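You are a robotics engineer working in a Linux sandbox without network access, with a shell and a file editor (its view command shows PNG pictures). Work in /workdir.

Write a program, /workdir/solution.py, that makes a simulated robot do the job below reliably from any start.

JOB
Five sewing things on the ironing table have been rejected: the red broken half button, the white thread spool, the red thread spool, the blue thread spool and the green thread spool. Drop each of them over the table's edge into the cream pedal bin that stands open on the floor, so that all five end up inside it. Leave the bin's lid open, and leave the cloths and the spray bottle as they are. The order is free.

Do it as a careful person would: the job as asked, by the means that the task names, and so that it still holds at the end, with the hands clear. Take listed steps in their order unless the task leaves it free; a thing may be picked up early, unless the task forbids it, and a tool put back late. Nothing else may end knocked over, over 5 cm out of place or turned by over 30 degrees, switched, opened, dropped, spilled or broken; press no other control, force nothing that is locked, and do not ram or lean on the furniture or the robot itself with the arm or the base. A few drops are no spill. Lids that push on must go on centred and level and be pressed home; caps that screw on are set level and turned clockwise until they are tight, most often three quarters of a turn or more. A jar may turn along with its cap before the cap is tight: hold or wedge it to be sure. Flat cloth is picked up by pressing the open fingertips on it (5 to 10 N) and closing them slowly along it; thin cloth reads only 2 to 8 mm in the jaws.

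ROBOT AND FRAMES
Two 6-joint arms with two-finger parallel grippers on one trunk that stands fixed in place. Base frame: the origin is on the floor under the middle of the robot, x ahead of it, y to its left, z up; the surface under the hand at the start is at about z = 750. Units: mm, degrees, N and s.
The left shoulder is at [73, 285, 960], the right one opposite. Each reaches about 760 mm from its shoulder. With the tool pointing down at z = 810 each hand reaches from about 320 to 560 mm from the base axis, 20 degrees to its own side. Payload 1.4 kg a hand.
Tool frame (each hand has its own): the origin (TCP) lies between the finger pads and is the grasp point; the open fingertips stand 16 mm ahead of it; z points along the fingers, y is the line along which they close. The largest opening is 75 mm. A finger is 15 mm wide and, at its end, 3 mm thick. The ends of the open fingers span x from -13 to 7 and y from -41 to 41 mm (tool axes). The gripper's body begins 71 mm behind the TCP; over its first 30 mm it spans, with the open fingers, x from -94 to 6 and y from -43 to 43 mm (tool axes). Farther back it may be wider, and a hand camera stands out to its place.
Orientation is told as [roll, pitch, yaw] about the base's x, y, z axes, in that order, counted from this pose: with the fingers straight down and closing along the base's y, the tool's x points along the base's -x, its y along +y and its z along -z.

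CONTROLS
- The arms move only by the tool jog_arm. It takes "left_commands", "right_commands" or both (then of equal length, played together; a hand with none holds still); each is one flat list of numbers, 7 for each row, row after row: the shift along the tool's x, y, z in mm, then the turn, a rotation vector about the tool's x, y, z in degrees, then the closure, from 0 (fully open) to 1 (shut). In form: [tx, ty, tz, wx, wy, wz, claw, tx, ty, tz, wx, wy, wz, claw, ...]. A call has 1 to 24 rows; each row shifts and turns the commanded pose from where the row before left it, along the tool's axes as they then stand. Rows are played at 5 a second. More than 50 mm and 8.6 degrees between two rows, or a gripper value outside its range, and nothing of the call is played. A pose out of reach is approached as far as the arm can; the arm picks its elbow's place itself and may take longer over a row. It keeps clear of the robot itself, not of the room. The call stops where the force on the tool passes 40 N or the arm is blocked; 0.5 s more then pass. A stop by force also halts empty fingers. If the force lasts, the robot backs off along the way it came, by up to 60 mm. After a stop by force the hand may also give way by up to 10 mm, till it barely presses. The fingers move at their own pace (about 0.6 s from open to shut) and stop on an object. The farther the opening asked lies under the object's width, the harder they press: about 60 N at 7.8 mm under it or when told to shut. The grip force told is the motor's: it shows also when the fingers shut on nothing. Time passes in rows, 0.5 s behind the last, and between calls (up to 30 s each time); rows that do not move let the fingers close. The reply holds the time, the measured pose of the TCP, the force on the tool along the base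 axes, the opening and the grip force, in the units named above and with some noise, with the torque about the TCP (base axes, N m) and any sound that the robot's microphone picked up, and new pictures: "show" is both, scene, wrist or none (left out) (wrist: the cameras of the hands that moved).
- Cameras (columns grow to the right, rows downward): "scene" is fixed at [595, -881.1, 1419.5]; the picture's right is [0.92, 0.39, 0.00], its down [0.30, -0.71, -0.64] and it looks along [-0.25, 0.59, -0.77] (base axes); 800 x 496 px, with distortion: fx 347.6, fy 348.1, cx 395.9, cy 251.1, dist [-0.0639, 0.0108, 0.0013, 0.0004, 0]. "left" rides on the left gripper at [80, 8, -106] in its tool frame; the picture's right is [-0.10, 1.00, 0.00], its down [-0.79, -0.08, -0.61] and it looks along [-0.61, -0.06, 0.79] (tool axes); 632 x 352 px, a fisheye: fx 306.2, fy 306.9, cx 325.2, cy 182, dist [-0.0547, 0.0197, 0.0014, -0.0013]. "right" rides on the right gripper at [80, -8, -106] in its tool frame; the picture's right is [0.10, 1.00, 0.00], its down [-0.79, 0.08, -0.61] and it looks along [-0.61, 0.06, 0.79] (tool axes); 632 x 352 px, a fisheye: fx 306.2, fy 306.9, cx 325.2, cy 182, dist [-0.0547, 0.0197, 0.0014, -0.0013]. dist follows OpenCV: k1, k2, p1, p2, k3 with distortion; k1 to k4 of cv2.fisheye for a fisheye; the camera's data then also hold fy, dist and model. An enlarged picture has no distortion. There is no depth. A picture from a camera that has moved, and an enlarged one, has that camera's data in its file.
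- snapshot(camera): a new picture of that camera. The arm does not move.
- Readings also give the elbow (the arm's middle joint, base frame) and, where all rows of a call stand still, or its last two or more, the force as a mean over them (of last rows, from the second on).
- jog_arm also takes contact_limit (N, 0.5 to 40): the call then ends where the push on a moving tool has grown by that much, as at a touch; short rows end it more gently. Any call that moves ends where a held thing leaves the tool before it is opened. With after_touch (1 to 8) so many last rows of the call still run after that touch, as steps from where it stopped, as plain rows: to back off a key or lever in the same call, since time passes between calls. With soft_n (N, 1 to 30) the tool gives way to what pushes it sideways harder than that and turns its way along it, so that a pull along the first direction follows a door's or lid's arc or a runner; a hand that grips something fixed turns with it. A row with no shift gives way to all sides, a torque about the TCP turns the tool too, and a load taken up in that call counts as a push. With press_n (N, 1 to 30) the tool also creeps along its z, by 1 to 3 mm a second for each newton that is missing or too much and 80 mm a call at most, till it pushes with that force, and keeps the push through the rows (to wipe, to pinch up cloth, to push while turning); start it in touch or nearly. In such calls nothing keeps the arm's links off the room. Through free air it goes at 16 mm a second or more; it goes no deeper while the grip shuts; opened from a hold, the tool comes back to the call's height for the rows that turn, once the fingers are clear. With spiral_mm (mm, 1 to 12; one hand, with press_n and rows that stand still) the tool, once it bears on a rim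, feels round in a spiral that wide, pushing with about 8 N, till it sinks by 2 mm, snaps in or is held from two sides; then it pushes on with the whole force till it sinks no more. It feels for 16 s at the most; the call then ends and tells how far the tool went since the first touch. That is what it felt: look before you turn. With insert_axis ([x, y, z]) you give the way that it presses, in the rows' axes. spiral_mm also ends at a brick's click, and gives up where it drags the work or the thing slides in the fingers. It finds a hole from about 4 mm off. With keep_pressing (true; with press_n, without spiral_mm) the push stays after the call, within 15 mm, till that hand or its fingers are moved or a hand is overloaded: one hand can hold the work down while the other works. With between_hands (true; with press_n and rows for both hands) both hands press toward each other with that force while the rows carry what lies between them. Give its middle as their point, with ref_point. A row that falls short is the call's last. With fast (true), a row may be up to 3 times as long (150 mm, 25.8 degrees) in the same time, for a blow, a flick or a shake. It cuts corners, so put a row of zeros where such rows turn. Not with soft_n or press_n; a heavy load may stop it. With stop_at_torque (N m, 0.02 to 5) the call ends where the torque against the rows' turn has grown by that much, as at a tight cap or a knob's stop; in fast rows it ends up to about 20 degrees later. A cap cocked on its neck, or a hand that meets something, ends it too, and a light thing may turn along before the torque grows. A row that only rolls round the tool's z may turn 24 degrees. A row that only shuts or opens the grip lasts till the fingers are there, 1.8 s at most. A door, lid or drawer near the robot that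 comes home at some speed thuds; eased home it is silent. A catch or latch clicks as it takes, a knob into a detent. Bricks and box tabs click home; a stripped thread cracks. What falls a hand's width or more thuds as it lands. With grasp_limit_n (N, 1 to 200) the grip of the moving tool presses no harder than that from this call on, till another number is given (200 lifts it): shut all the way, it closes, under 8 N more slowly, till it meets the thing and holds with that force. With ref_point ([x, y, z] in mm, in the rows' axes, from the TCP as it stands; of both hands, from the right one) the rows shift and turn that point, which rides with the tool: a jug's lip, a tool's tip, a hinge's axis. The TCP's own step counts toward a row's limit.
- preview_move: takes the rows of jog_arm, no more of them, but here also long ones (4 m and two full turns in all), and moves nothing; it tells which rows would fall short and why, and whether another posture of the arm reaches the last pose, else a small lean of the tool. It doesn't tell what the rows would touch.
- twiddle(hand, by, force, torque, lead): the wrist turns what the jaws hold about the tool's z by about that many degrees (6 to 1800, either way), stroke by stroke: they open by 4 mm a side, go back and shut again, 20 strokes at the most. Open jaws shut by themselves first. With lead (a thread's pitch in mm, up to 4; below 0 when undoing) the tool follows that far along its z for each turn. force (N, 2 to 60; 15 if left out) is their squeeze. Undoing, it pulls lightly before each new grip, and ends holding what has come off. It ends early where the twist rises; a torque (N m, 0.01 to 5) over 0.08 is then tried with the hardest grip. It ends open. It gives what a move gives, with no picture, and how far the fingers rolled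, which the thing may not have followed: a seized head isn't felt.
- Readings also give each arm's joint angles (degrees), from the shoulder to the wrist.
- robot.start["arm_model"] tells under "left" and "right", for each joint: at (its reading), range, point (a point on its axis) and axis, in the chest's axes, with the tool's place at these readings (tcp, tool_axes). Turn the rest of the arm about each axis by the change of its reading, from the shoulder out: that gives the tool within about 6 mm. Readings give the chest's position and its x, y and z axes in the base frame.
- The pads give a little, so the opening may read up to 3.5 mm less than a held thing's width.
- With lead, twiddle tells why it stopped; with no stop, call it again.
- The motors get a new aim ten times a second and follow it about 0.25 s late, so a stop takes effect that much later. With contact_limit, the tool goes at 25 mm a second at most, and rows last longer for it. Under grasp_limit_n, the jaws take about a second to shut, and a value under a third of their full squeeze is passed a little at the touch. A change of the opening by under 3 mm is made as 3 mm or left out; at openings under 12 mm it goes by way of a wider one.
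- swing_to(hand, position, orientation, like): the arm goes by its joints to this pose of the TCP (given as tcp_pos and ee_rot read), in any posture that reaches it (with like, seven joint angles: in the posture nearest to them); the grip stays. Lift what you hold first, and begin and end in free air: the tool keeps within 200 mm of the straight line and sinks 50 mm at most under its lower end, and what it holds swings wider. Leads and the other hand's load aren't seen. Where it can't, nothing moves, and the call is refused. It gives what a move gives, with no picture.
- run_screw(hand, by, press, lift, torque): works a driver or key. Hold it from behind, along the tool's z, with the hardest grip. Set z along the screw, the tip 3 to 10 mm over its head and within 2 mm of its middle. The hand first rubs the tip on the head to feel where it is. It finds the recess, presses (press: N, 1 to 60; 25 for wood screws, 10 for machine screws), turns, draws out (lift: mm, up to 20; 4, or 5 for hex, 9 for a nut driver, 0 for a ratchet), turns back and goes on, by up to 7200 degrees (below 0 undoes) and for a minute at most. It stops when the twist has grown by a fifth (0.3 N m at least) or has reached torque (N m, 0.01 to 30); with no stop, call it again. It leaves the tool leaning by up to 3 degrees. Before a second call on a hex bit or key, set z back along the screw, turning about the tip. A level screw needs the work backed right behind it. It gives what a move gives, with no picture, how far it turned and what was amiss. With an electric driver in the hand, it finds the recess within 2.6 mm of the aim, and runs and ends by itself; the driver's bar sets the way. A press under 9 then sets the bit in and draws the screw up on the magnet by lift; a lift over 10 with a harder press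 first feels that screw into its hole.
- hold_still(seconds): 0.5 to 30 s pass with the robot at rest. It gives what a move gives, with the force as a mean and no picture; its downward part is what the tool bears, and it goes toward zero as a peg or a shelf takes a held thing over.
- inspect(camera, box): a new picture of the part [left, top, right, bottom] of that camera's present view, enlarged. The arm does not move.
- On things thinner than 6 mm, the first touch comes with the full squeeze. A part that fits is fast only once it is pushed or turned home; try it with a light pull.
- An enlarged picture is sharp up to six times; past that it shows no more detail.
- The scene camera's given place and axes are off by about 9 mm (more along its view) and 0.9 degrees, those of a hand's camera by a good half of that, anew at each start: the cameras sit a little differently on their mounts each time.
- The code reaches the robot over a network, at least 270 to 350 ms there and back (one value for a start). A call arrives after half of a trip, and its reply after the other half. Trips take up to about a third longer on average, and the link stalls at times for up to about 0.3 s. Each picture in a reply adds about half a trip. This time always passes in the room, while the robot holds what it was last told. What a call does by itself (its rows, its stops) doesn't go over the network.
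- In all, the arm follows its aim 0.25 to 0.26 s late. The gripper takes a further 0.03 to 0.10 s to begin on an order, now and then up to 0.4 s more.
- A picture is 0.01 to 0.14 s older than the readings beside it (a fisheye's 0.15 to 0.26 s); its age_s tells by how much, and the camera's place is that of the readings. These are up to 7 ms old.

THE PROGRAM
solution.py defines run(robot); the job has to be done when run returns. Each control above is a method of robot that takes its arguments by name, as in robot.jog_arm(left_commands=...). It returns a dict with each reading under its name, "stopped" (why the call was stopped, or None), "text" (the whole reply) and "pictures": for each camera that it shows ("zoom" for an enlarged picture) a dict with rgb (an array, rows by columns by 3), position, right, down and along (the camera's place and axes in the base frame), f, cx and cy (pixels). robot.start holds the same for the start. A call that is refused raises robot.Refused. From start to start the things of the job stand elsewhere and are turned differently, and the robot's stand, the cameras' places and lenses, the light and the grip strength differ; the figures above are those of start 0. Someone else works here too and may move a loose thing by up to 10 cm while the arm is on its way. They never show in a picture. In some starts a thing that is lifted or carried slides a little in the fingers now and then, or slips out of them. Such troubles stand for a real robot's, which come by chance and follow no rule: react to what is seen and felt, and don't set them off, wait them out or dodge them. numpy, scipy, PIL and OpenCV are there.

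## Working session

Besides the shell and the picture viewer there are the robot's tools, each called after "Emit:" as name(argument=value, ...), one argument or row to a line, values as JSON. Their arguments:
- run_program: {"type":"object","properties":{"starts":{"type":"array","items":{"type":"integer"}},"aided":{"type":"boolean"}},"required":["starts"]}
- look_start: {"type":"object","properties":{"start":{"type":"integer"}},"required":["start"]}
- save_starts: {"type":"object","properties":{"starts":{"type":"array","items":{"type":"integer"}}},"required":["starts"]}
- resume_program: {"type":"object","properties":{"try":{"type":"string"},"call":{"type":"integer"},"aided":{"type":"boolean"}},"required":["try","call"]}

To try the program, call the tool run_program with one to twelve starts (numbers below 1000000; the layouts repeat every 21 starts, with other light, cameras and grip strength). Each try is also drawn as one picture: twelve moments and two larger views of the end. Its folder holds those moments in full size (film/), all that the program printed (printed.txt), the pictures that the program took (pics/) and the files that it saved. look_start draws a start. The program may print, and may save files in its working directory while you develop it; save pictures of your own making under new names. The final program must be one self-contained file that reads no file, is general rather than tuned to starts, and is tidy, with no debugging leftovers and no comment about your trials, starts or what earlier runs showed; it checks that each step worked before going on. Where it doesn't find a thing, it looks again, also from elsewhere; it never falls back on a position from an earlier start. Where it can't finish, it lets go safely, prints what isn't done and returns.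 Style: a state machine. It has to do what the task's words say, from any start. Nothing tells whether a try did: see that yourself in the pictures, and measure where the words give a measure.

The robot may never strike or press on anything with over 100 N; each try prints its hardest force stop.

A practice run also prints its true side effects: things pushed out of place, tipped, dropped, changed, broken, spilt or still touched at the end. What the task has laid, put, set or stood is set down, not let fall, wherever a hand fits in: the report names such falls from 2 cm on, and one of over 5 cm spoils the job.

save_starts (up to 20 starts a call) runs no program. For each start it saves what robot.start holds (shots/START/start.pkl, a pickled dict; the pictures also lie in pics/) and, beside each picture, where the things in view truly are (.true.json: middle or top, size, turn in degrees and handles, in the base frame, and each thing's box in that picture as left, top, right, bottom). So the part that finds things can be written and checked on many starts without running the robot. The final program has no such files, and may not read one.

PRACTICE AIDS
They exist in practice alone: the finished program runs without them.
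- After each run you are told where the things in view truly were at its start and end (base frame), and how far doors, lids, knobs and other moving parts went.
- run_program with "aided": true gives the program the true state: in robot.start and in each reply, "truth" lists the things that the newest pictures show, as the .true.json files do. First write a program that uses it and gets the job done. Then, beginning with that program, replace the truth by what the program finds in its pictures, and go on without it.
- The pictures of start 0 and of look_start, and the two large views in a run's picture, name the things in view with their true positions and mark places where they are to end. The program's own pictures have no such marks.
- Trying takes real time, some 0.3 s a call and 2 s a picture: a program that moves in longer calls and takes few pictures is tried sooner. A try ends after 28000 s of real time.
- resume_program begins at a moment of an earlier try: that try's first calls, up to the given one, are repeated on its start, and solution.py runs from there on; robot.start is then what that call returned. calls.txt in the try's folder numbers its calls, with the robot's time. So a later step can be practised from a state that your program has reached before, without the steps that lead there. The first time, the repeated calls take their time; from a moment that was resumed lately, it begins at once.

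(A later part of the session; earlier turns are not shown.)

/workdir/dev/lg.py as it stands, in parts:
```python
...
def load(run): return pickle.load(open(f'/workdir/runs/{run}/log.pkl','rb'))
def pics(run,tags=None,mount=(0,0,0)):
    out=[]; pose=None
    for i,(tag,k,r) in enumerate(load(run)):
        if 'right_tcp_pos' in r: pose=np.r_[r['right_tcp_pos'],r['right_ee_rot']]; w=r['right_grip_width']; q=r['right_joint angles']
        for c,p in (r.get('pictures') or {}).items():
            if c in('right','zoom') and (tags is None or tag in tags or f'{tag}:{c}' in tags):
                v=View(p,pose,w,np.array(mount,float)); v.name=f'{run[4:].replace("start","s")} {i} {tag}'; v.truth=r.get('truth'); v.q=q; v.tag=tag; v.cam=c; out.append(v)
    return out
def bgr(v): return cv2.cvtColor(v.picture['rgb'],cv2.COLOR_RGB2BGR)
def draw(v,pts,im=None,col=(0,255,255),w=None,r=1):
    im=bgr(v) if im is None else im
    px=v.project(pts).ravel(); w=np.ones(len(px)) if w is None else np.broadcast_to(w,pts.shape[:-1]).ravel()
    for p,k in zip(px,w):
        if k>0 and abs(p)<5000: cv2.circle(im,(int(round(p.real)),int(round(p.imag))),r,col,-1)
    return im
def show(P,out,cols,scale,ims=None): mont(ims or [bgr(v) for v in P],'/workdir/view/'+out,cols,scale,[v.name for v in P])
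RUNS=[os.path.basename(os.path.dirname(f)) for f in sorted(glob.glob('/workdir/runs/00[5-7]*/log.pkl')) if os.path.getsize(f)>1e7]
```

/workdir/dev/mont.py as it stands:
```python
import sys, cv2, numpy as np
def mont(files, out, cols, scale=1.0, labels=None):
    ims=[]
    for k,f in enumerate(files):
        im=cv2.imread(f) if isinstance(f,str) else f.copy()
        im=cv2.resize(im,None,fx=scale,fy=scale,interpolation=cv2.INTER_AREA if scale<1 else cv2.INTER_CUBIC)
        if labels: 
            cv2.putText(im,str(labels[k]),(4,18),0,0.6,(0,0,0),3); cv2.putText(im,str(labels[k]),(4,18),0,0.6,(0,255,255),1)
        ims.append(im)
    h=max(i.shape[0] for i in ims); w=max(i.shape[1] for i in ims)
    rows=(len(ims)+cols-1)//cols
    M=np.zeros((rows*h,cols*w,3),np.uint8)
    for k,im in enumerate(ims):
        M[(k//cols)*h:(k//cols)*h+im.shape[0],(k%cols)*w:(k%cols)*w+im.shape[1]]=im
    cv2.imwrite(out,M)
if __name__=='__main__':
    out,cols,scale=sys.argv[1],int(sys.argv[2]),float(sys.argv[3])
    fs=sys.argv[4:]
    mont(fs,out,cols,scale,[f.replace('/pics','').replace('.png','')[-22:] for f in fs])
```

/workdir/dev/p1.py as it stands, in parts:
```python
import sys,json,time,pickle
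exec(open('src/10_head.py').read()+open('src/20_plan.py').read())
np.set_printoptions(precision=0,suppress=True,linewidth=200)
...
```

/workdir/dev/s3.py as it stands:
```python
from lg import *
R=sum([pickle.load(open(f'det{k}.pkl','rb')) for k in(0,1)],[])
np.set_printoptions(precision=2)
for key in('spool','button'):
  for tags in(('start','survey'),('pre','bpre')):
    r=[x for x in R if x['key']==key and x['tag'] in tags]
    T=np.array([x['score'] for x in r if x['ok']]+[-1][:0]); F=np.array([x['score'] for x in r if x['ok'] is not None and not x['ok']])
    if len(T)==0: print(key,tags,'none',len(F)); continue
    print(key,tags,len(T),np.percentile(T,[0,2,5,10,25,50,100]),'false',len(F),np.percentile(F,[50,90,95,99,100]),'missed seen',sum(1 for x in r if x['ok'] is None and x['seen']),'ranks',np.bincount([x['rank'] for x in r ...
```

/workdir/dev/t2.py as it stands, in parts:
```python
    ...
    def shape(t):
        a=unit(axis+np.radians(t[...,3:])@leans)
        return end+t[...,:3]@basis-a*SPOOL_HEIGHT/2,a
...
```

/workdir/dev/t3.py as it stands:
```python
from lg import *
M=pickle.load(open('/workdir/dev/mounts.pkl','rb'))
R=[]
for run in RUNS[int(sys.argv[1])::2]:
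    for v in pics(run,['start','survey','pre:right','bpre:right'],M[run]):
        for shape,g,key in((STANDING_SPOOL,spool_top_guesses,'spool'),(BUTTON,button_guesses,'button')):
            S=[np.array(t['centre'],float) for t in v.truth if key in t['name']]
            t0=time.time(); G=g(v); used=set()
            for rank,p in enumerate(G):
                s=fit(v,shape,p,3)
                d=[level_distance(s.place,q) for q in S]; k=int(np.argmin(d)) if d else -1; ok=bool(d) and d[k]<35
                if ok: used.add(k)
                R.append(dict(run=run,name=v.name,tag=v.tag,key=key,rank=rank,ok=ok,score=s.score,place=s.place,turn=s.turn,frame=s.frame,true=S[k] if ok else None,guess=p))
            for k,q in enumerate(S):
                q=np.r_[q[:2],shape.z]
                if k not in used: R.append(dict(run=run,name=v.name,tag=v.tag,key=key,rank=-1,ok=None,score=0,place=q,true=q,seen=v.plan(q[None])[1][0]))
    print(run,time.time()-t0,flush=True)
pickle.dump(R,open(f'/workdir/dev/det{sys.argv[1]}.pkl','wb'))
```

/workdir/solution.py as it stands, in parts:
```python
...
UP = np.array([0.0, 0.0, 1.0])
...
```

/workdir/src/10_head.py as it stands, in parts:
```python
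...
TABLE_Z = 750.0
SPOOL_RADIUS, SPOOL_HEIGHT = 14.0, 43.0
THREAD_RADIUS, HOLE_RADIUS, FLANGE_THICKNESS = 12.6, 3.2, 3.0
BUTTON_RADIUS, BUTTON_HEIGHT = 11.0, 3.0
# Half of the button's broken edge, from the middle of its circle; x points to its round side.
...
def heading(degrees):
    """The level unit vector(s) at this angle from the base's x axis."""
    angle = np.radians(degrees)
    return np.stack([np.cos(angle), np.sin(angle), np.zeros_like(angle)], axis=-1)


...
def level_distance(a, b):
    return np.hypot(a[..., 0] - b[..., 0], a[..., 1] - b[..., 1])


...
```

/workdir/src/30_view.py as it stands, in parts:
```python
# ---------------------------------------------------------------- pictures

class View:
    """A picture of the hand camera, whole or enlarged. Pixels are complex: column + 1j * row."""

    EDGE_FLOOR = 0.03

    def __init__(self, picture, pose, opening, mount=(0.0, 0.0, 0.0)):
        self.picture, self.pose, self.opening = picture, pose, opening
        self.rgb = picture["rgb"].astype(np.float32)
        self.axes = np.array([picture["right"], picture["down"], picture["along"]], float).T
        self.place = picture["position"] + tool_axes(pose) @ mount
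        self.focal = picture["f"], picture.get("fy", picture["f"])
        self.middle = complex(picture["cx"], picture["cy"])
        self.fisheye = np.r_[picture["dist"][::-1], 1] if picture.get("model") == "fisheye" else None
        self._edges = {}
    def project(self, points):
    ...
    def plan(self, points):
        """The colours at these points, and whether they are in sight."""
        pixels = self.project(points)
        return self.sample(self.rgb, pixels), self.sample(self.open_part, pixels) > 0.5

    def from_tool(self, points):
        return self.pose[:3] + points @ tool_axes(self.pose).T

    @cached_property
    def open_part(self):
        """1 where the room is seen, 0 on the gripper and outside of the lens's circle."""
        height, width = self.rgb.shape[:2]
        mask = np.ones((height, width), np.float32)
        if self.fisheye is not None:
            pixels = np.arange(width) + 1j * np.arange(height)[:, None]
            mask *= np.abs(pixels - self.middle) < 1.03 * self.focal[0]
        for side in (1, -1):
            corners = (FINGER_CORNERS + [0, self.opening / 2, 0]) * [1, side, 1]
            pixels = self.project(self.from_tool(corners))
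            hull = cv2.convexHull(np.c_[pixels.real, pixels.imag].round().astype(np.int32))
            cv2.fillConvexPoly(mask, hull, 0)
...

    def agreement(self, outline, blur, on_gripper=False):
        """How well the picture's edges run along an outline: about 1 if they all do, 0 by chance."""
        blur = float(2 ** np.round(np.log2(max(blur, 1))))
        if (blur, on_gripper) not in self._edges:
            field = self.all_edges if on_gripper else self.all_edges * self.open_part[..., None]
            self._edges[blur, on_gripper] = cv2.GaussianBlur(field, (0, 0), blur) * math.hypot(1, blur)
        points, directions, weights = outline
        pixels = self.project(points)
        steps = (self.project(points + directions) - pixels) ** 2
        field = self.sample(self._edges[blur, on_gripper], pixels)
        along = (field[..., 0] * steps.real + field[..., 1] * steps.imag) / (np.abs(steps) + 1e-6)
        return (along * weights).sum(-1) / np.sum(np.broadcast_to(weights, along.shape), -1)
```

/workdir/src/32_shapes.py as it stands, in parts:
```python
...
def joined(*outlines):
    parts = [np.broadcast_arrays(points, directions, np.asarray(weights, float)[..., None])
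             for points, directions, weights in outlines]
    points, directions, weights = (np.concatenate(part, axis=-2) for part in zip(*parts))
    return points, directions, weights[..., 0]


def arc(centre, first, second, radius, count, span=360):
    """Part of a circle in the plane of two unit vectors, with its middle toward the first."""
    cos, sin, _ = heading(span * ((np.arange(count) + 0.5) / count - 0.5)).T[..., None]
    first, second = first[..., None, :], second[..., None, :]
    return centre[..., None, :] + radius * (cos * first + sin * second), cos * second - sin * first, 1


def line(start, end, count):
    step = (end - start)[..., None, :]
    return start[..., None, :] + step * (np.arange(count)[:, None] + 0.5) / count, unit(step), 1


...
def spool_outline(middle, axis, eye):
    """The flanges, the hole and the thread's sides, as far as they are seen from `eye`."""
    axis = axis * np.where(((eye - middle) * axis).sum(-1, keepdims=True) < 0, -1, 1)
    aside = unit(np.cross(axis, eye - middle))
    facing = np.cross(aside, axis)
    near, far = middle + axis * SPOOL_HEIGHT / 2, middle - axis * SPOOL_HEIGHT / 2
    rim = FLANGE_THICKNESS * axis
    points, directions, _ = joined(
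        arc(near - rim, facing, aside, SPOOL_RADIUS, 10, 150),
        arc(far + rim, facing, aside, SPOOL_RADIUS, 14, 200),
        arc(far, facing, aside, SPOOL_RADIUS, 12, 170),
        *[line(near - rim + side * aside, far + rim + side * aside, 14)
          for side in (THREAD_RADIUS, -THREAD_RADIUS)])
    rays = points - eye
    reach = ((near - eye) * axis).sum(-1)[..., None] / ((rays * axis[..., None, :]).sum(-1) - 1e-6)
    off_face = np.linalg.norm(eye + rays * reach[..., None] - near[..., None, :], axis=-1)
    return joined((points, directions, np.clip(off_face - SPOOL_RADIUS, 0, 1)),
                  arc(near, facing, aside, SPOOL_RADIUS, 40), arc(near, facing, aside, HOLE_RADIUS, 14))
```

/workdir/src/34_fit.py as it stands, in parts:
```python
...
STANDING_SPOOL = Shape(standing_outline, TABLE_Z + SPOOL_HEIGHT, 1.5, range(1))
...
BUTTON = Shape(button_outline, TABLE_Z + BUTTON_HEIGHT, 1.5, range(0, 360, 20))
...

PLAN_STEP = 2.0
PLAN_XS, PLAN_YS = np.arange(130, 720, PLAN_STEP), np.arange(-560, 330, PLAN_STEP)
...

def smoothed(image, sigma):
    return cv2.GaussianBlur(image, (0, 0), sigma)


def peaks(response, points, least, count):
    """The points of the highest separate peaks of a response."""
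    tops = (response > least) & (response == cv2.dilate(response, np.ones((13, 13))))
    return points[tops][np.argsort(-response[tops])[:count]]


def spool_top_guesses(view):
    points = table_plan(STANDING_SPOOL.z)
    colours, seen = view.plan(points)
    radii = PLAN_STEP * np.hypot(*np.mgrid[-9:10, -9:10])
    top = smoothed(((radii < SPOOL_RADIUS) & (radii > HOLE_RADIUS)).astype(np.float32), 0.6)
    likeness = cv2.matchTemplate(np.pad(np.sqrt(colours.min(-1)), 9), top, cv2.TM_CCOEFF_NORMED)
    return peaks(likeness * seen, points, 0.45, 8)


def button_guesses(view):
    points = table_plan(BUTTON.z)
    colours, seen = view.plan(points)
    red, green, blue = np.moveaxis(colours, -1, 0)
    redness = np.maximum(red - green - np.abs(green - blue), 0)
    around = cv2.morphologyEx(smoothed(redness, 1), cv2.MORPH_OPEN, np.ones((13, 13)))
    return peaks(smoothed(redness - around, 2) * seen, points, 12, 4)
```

View /workdir/view/a.png

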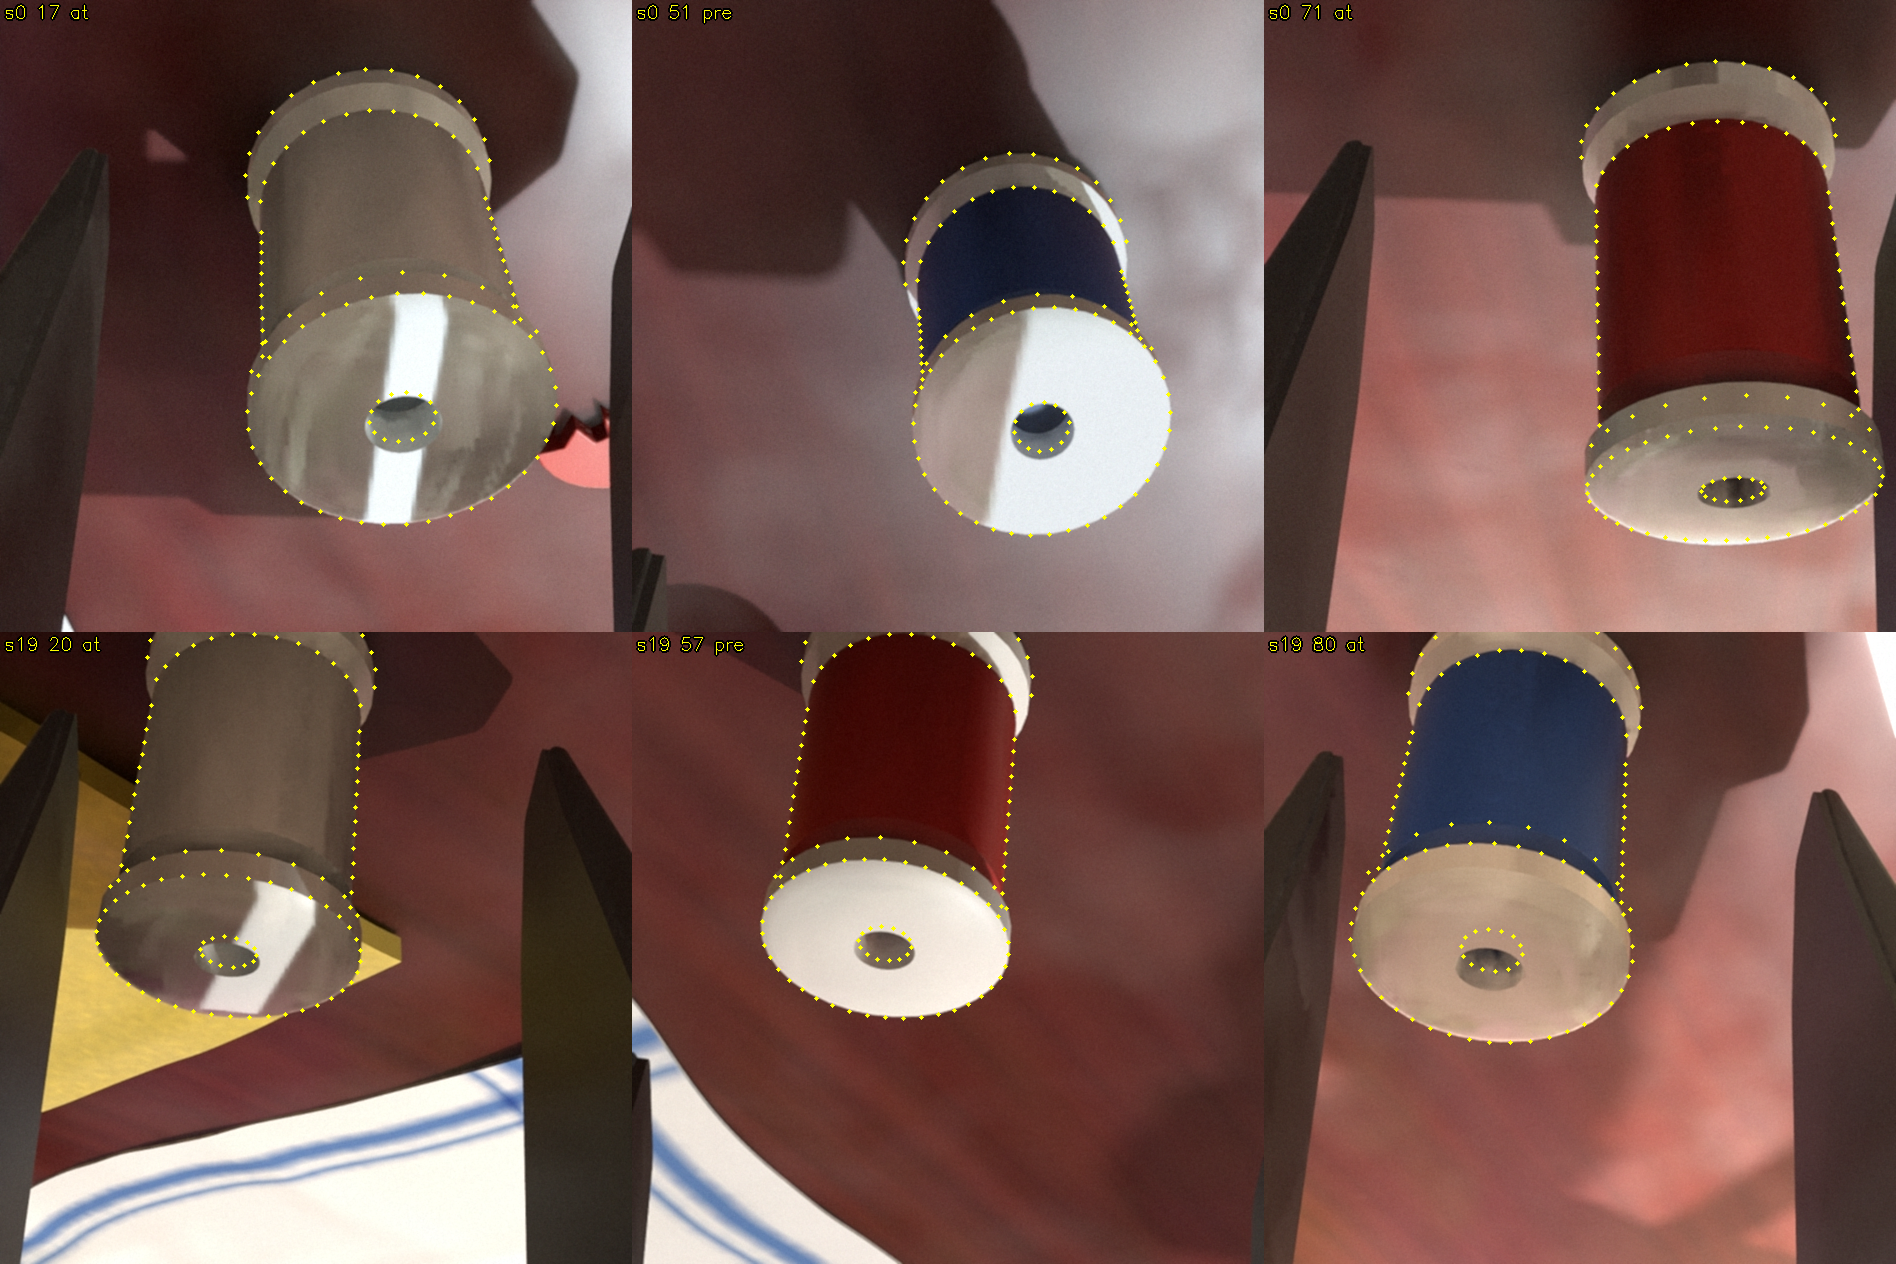

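```bash
cd /workdir; python - <<'E'
p='src/10_head.py'; s=open(p).read()
s=s.replace('''SPOOL_RADIUS, SPOOL_HEIGHT = 14.0, 43.0
THREAD_RADIUS, HOLE_RADIUS, FLANGE_THICKNESS = 12.6, 3.2, 3.0
''','''SPOOL_RADIUS, SPOOL_HEIGHT, FLANGE_THICKNESS, HOLE_RADIUS = 14.0, 42.0, 3.0, 3.2
THREAD_RADIUS, THREAD_LENGTH = 12.7, 29.5
''')
open(p,'w').write(s)
p='src/32_shapes.py'; s=open(p).read()
a=s.index('    rim = FLANGE_THICKNESS * axis'); b=s.index('    rays = points - eye')
s=s[:a]+'''    thread = axis * THREAD_LENGTH / 2
    points, directions, _ = joined(
        arc(near - FLANGE_THICKNESS * axis, facing, aside, SPOOL_RADIUS, 10, 150),
        arc(middle - thread, facing, aside, THREAD_RADIUS, 14, 160),
        arc(far, facing, aside, SPOOL_RADIUS, 16, 190),
        *[line(middle - thread + side * aside, middle + thread + side * aside, 12)
          for side in (THREAD_RADIUS, -THREAD_RADIUS)])
'''+s[b:]
s=s.replace('''arc(near, facing, aside, SPOOL_RADIUS, 40), arc(near, facing, aside, HOLE_RADIUS, 14))''','''arc(near, facing, aside, SPOOL_RADIUS, 40),
                  arc(near + 0.6 * axis, facing, aside, HOLE_RADIUS, 14))''')
open(p,'w').write(s)

p='src/30_view.py'; s=open(p).read()
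a=s.index('    @cached_property\n    def all_edges'); b=s.index('    def agreement')
s=s[:a]+'''    @cached_property
    def all_edges(self):
        return edge_field(self.rgb)

'''+s[b:]
s=s.replace('''    EDGE_FLOOR = 0.03

''','')
s=s.replace('''class View:''','''def smoothed(image, sigma):
    return cv2.GaussianBlur(image, (0, 0), sigma)


def edge_field(rgb, sigma=1.0):
    """Each edge's direction, as a unit vector of twice its angle, whatever its contrast."""
    smooth = np.log(smoothed(rgb, sigma) + 15)
    along = (cv2.Sobel(smooth, -1, 0, 1) - 1j * cv2.Sobel(smooth, -1, 1, 0)) / 8
    strongest = cv2.dilate((np.abs(along) ** 2).sum(-1), np.ones((5, 5)))
    field = (along ** 2).sum(-1) / (strongest + FAINTEST_EDGE ** 2)
    return np.dstack([field.real, field.imag])


class View:''').replace('''# ---------------------------------------------------------------- pictures
''','''# ---------------------------------------------------------------- pictures

FAINTEST_EDGE = 0.03

''')
s=s.replace('cv2.GaussianBlur(field, (0, 0), blur)','smoothed(field, blur)')
open(p,'w').write(s)

p='src/34_fit.py'; s=open(p).read()
a=s.index('PLAN_STEP = 2.0')
s=s[:a]+'''def plan_points(xs, ys, z):
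    """Points of a level plane, laid out as a picture with columns along x and rows along y."""
    return np.dstack([*np.meshgrid(xs, ys), np.full((len(ys), len(xs)), z)])


def guesses(view, shape, count):
    """The places on the table where edges best suggest the shape, as it looks from above."""
    step, half = 1.5, 20
    points = plan_points(np.arange(130, 720, step), np.arange(-560, 330, step), shape.z)
    colours, seen = view.plan(points)
    seen &= level_distance(points, view.place) < 1.7 * (view.place[2] - shape.z)
    field = edge_field(colours, 0.6) * cv2.erode(np.float32(seen), np.ones((3, 3)))[..., None]
    response = np.zeros(seen.shape, np.float32)
    for turn in shape.turns:
        frame = Rotation.from_euler("z", turn, degrees=True).as_matrix()
        spots, directions, weights = shape.outline(np.zeros(3), frame, np.array([1, 1, 1e4]))
        stencil = np.zeros((2 * half + 1, 2 * half + 1), np.complex64)
        columns, rows = (half + spots[:, :2] / step).round().astype(int).T
        np.add.at(stencil, (rows, columns), weights * (directions @ [1, 1j, 0]) ** 2 / weights.sum())
        match = sum(cv2.filter2D(field[..., k], -1, smoothed(part, 0.5))
                    for k, part in enumerate((stencil.real, stencil.imag)))
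        response = np.maximum(response, match)
    tops = seen & (response > 0.12) & (response == cv2.dilate(response, np.ones((13, 13))))
    return points[tops][np.argsort(-response[tops])[:count]]
'''
s=s.replace('''def smoothed(image, sigma):
    return cv2.GaussianBlur(image, (0, 0), sigma)
''','')
open(p,'w').write(s)
p='dev/t3.py'; s=open(p).read()
s=s.replace('spool_top_guesses','lambda v:guesses(v,STANDING_SPOOL,8)').replace('button_guesses','lambda v:guesses(v,BUTTON,8)')
s=s.replace("for t in v.truth if key in t['name']]","for t in v.truth if key in t['name'] and t['centre'][2]>700]").replace('d[k]<35',"d[k]<(30 if 'pre' in v.tag else 50)")
open(p,'w').write(s)
E
cd dev; export OMP_NUM_THREADS=1 OPENBLAS_NUM_THREADS=1; time (python t3.py 0 >/dev/null & python t3.py 1; wait); python s3.py;  python v3.py spool 0.3 a.png; python v3.py button 0.3 b.png
```

```text
005_start19 0.571354866027832
006_start1 0.5891919136047363
006_start9 0.539299726486206
007_start14 0.5289125442504883
007_start22 0.5892195701599121
007_start4 0.5191631317138672
007_start7 0.511049747467041
spool ('start', 'survey') 352 [0.07 0.15 0.17 0.2  0.25 0.41 0.7 ] false 208 [0.19 0.29 0.32 0.37 0.41] missed seen 6 ranks [67 62 58 52 39 37 26 11]
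spool ('pre', 'bpre') 126 [0.12 0.15 0.18 0.24 0.49 0.59 0.77] false 420 [0.14 0.23 0.25 0.31 0.35] missed seen 6 ranks [56 34 14  7  9  1  2  3]
button ('start', 'survey') 70 [0.27 0.3  0.32 0.35 0.39 0.42 0.57] false 490 [0.42 0.49 0.51 0.58 0.68] missed seen 10 ranks [19 12 12  8  7  3  4  5]
button ('pre', 'bpre') 46 [0.32 0.38 0.39 0.41 0.44 0.53 0.66] false 506 [0.38 0.49 0.53 0.59 0.65] missed seen 6 ranks [29  5  4  1  2  2  3]
real	1m5.807s
user	2m8.490s
sys	0m0.992s
```

View /workdir/view/a.png

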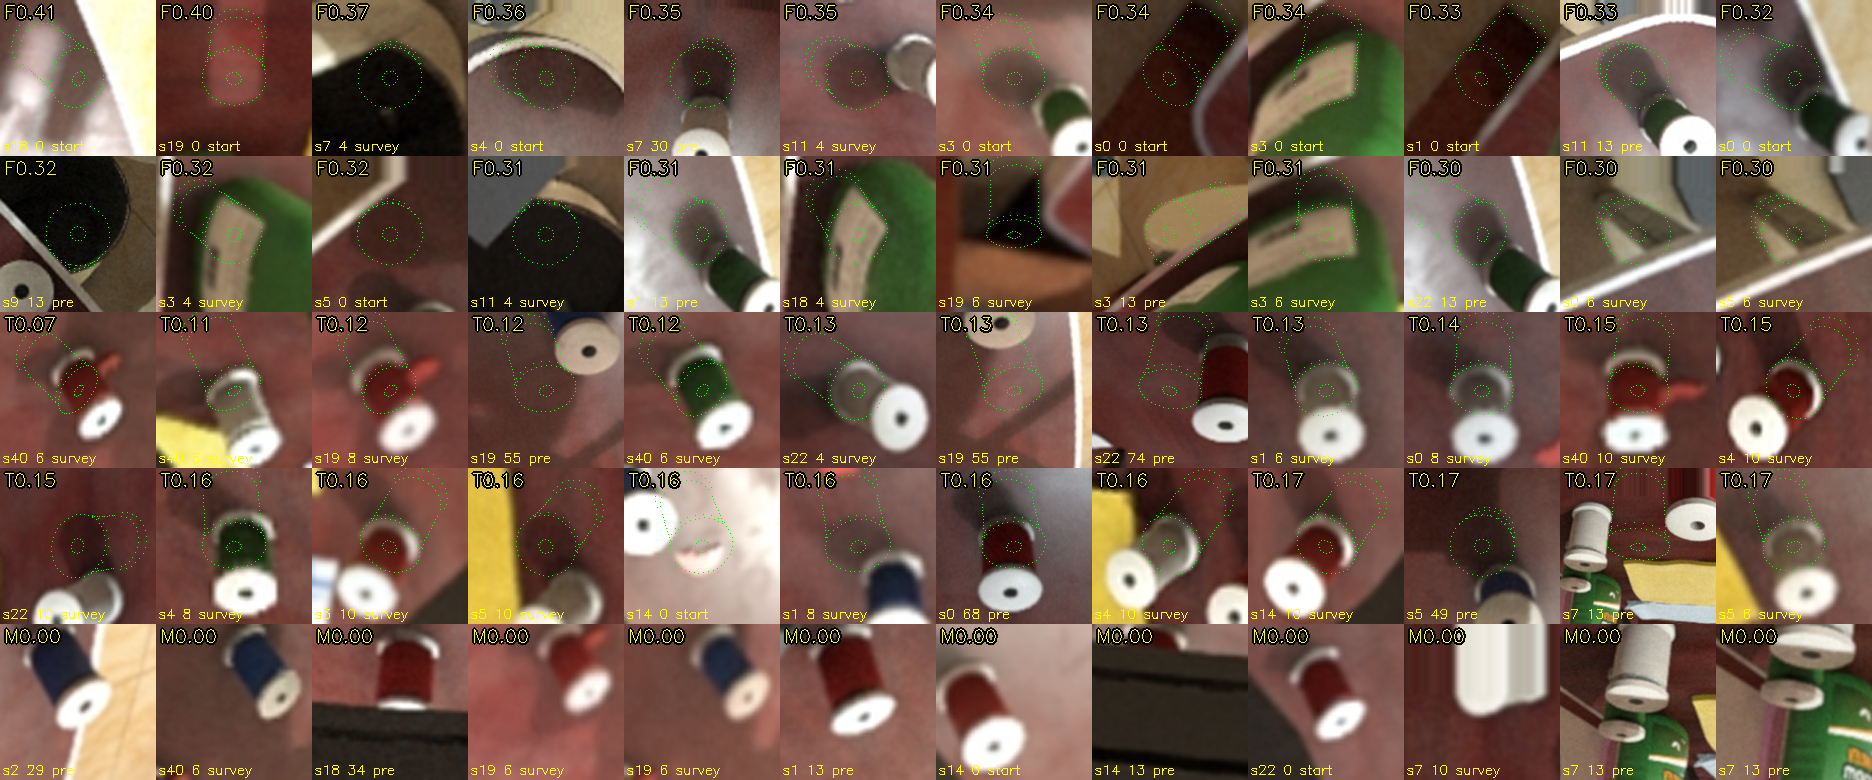

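View /workdir/view/b.png

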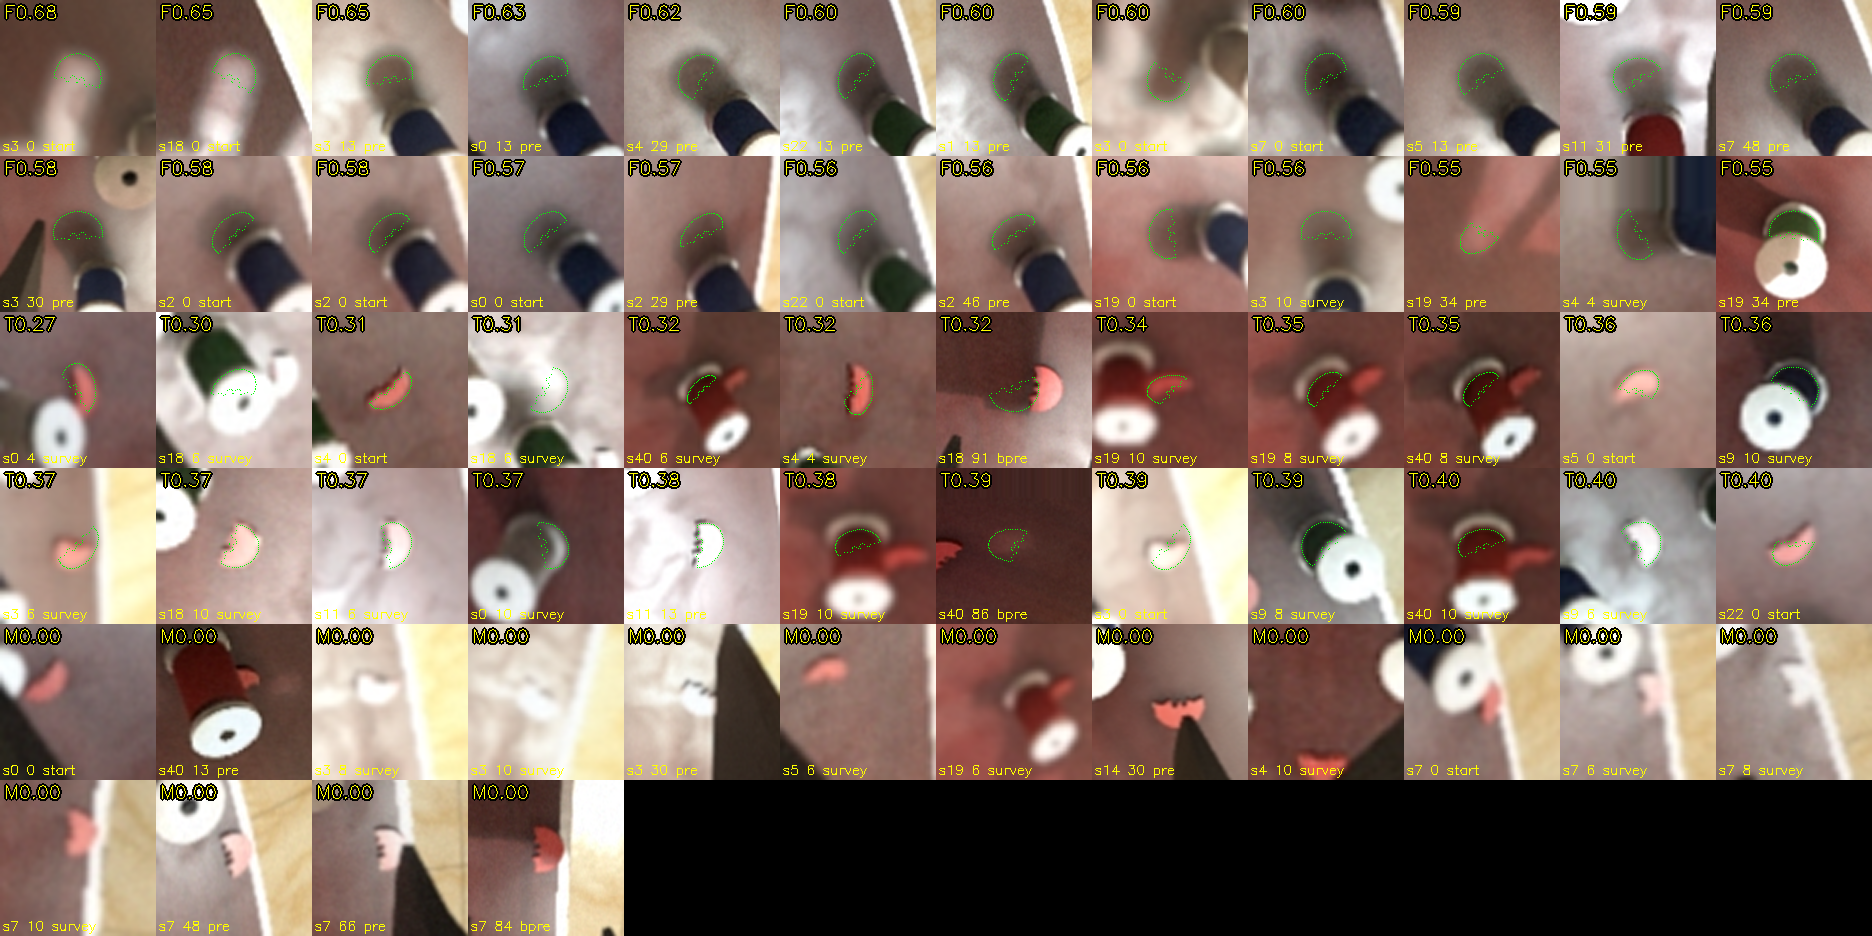

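```bash
cd /workdir/dev; cat > t5.py <<'E'
from lg import *
M=pickle.load(open('/workdir/dev/mounts.pkl','rb'))
def disc(d): return cv2.getStructuringElement(cv2.MORPH_ELLIPSE,(d,d))
def button_guesses(view,count=12,a=5,b=15,wr=2.0):
    step=1.5
    points = plan_points(np.arange(130, 720, step), np.arange(-560, 330, step), BUTTON.z)
    colours, seen = view.plan(points)
    seen &= level_distance(points, view.place) < 2 * (view.place[2] - BUTTON.z)
    red, green, blue = np.moveaxis(smoothed(colours,0.7), -1, 0)
    cues=np.dstack([red,wr*np.maximum(red-green-np.abs(green-blue),0)])
    blobs=cv2.morphologyEx(cues,cv2.MORPH_OPEN,disc(a))-cv2.morphologyEx(cues,cv2.MORPH_OPEN,disc(b))
    blobs=np.maximum(blobs,0).sum(-1)
    response=smoothed(blobs,2.5)-smoothed(blobs,8)
    tops = seen & (response > 3) & (response == cv2.dilate(response, np.ones((13, 13))))
    o=np.argsort(-response[tops])[:count]
    return points[tops][o],response[tops][o]
ims=[];L=[]
for run in RUNS:
    out=[]
    for v in pics(run,['survey','bpre:right'],M[run]):
        B=[np.array(t['centre'],float) for t in v.truth if 'button' in t['name']]
        S=[np.array(t['centre'],float) for t in v.truth if 'spool' in t['name'] and t['centre'][2]>700]
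        G,r=button_guesses(v,30)
        # spool tops as seen
        tops=[f.place for f in (fit(v,STANDING_SPOOL,p,3) for p in guesses(v,STANDING_SPOOL,5)) if f.score>0.3]
        sp=np.array([v.project(t-[0,0,h]) for t in tops for h in(0,20,40)]+[1e9])
        keep=[k for k in range(len(G)) if np.abs(sp-v.project(G[k])).min()>19*v.focal[0]/np.linalg.norm(G[k]-v.place)]
        G,r=G[keep],r[keep]
        rank=[k for k in range(len(G)) if B and level_distance(G[k],B[0])<45]
        out.append(('%d(%d)'%(rank[0],r[rank[0]]) if rank else '--' if B and v.plan(B[0][None])[1][0] else '..')+'/%d'%(max([r[k] for k in range(len(G)) if k not in rank[:1]]+[0])))
        for k in range(min(2,len(G))):
            c=v.project(G[k]); h=max(20,int(35*v.focal[0]/np.linalg.norm(G[k]-v.place)))
            im=cv2.getRectSubPix(bgr(v),(2*h,2*h),(float(c.real),float(c.imag))); ims.append(cv2.resize(im,(120,120),interpolation=cv2.INTER_CUBIC)); L.append('%d'%r[k])
    print(run,out)
mont(ims,'/workdir/view/a.png',15,1,L)
E
python t5.py
```

```text
005_start0 ['--/93', '../61', '0(115)/63', '0(130)/66', '0(170)/68']
005_start19 ['../77', '4(42)/62', '0(75)/64', '0(86)/60']
005_start2 ['0(114)/66', '../66', '0(144)/69', '0(155)/72', '0(204)/70']
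006_start1 ['0(132)/71', '../66', '0(149)/75', '0(138)/71', '0(201)/91']
006_start40 ['../60', '3(50)/63', '0(61)/47', '0(72)/62', '0(125)/77']
006_start9 ['../72', '11(49)/76', '0(107)/79', '0(136)/75', '0(98)/84']
007_start11 ['../69', '16(31)/63', '1(66)/73', '0(154)/99', '0(100)/58']
007_start14 ['0(109)/68', '0(75)/69', '0(142)/70', '0(169)/85', '0(190)/73']
007_start18 ['../63', '--/60', '--/67', '4(39)/63', '0(108)/64']
007_start22 ['0(119)/71', '../71', '0(132)/73', '0(147)/74', '0(179)/84']
007_start3 ['../44', '0(87)/51', '--/83', '--/65', '0(168)/27']
007_start4 ['--/129', '../67', '0(145)/71', '--/80', '0(199)/75']
007_start5 ['../63', '0(98)/63', '../69', '0(111)/75', '0(170)/65']
007_start7 ['../66', '13(35)/69', '14(17)/71', '1(71)/88', '1(70)/80']
```

View /workdir/view/a.png

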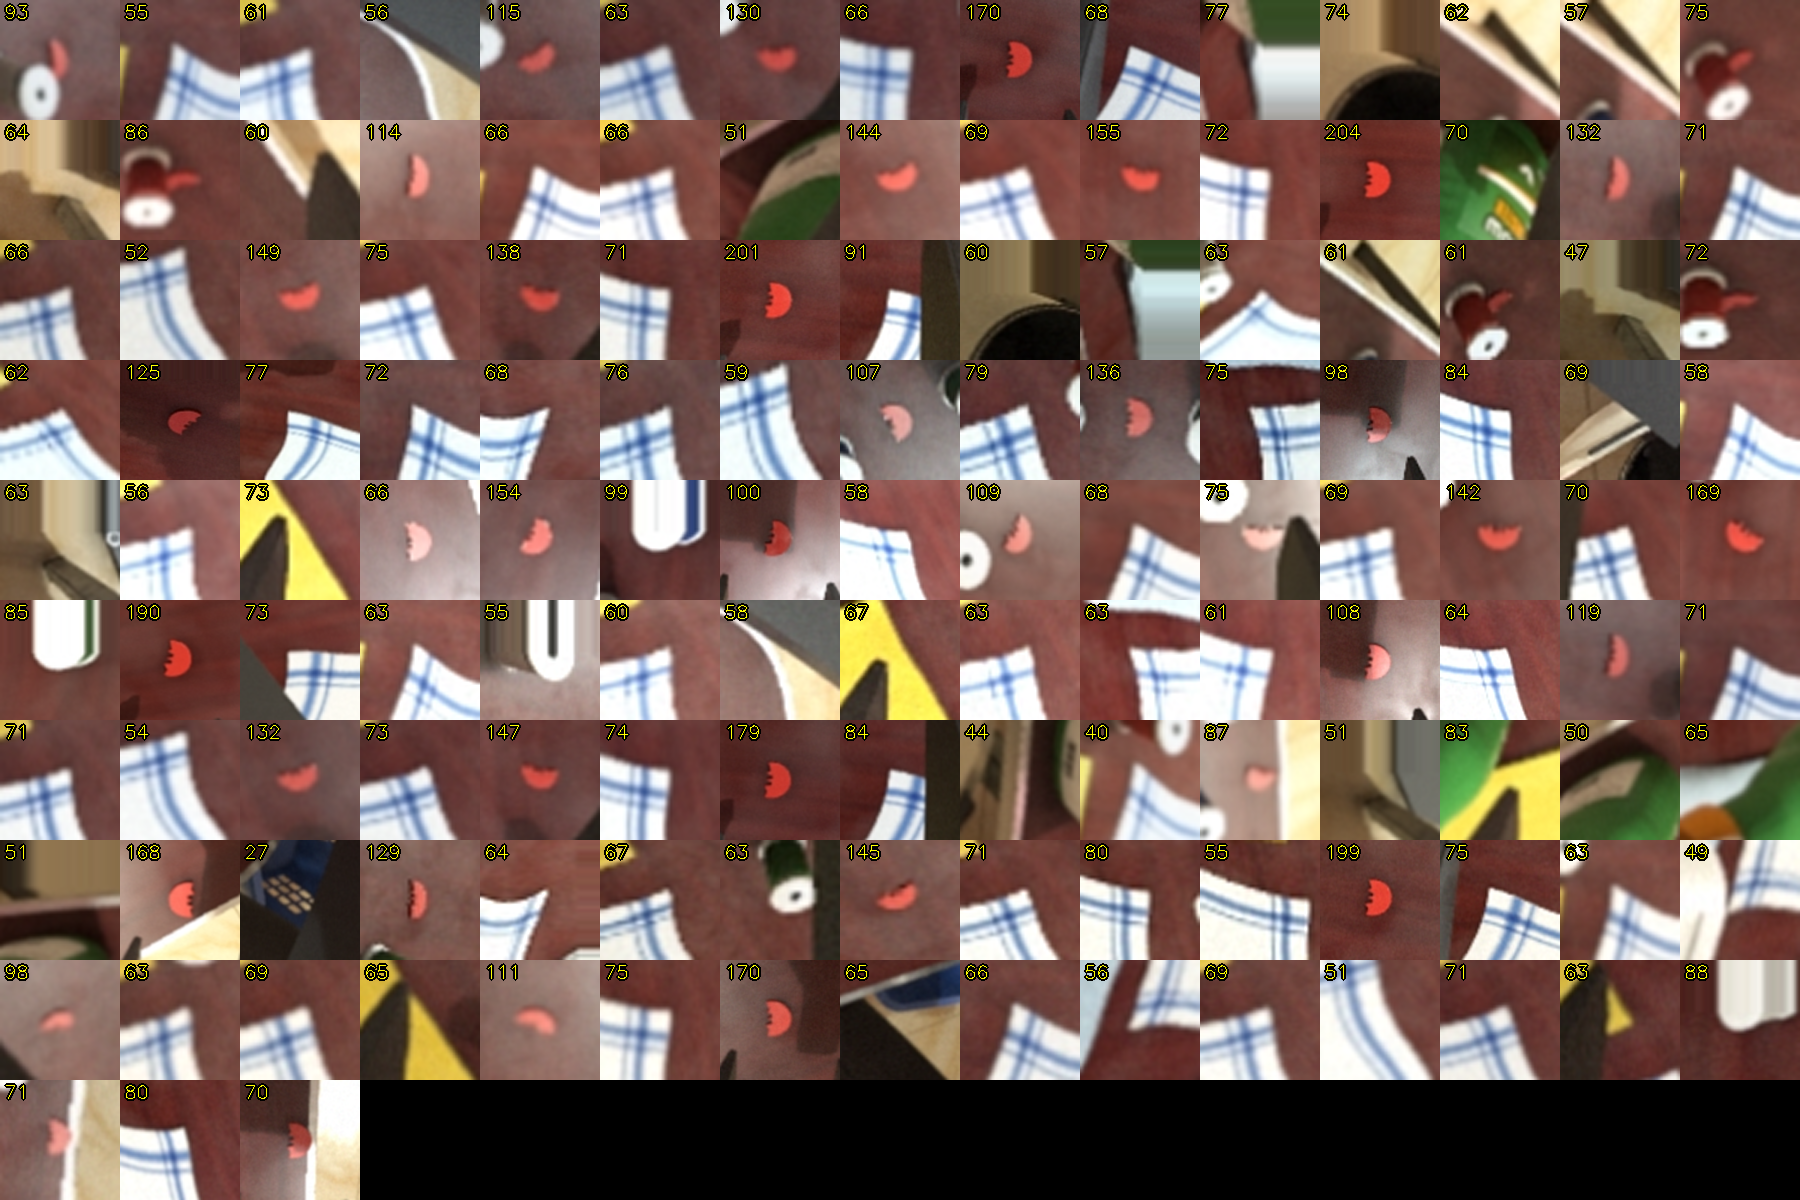

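```bash
cd /workdir/dev; cat > tr.py <<'E'
from lg import *
M=pickle.load(open('/workdir/dev/mounts.pkl','rb'))
def truth(run):
    T={}
    for tag,k,r in load(run)[:13]:
        for t in r.get('truth') or []: T[(t['name'],tuple(t['centre']))]=t
    T=list(T.values())
    b=[t for t in T if t['name']=='water spray bottle'][0]; n=[t for t in T if t['name']=='pedal bin'][0]
    return dict(bottle=np.array(b['centre'])+6*heading(b['yaw']),nozzle=b['yaw']+180,bin=np.r_[n['centre'][:2],345],lid=n['yaw']+90,spools=np.array([t['centre'] for t in T if 'spool' in t['name']],float))
X,Y=np.eye(3)[:2]
E
python - <<'E'
from tr import *
ims=[];P=[]
for run in RUNS:
    T=truth(run)
    for v in pics(run,['survey'],M[run])[:2] if '19' not in run and '40' not in run else pics(run,['survey'],M[run])[1:3]:
        im=draw(v,np.array([np.r_[T['bottle'][:2],z] for z in range(750,976,8)]))
        im=draw(v,arc(T['bin'],X,Y,125,40)[0],im)
        im=draw(v,arc(T['bin']+147*heading(T['lid'])+130*UP,UP,heading(T['lid']+90),127,40)[0],im,(255,0,255))
        im=draw(v,T['spools']+22*UP,im,(255,255,0),r=2)
        ims.append(im);P.append(v)
show(P[:20],'a.png',4,0.75,ims[:20])
E
```

```text
(no output)
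```

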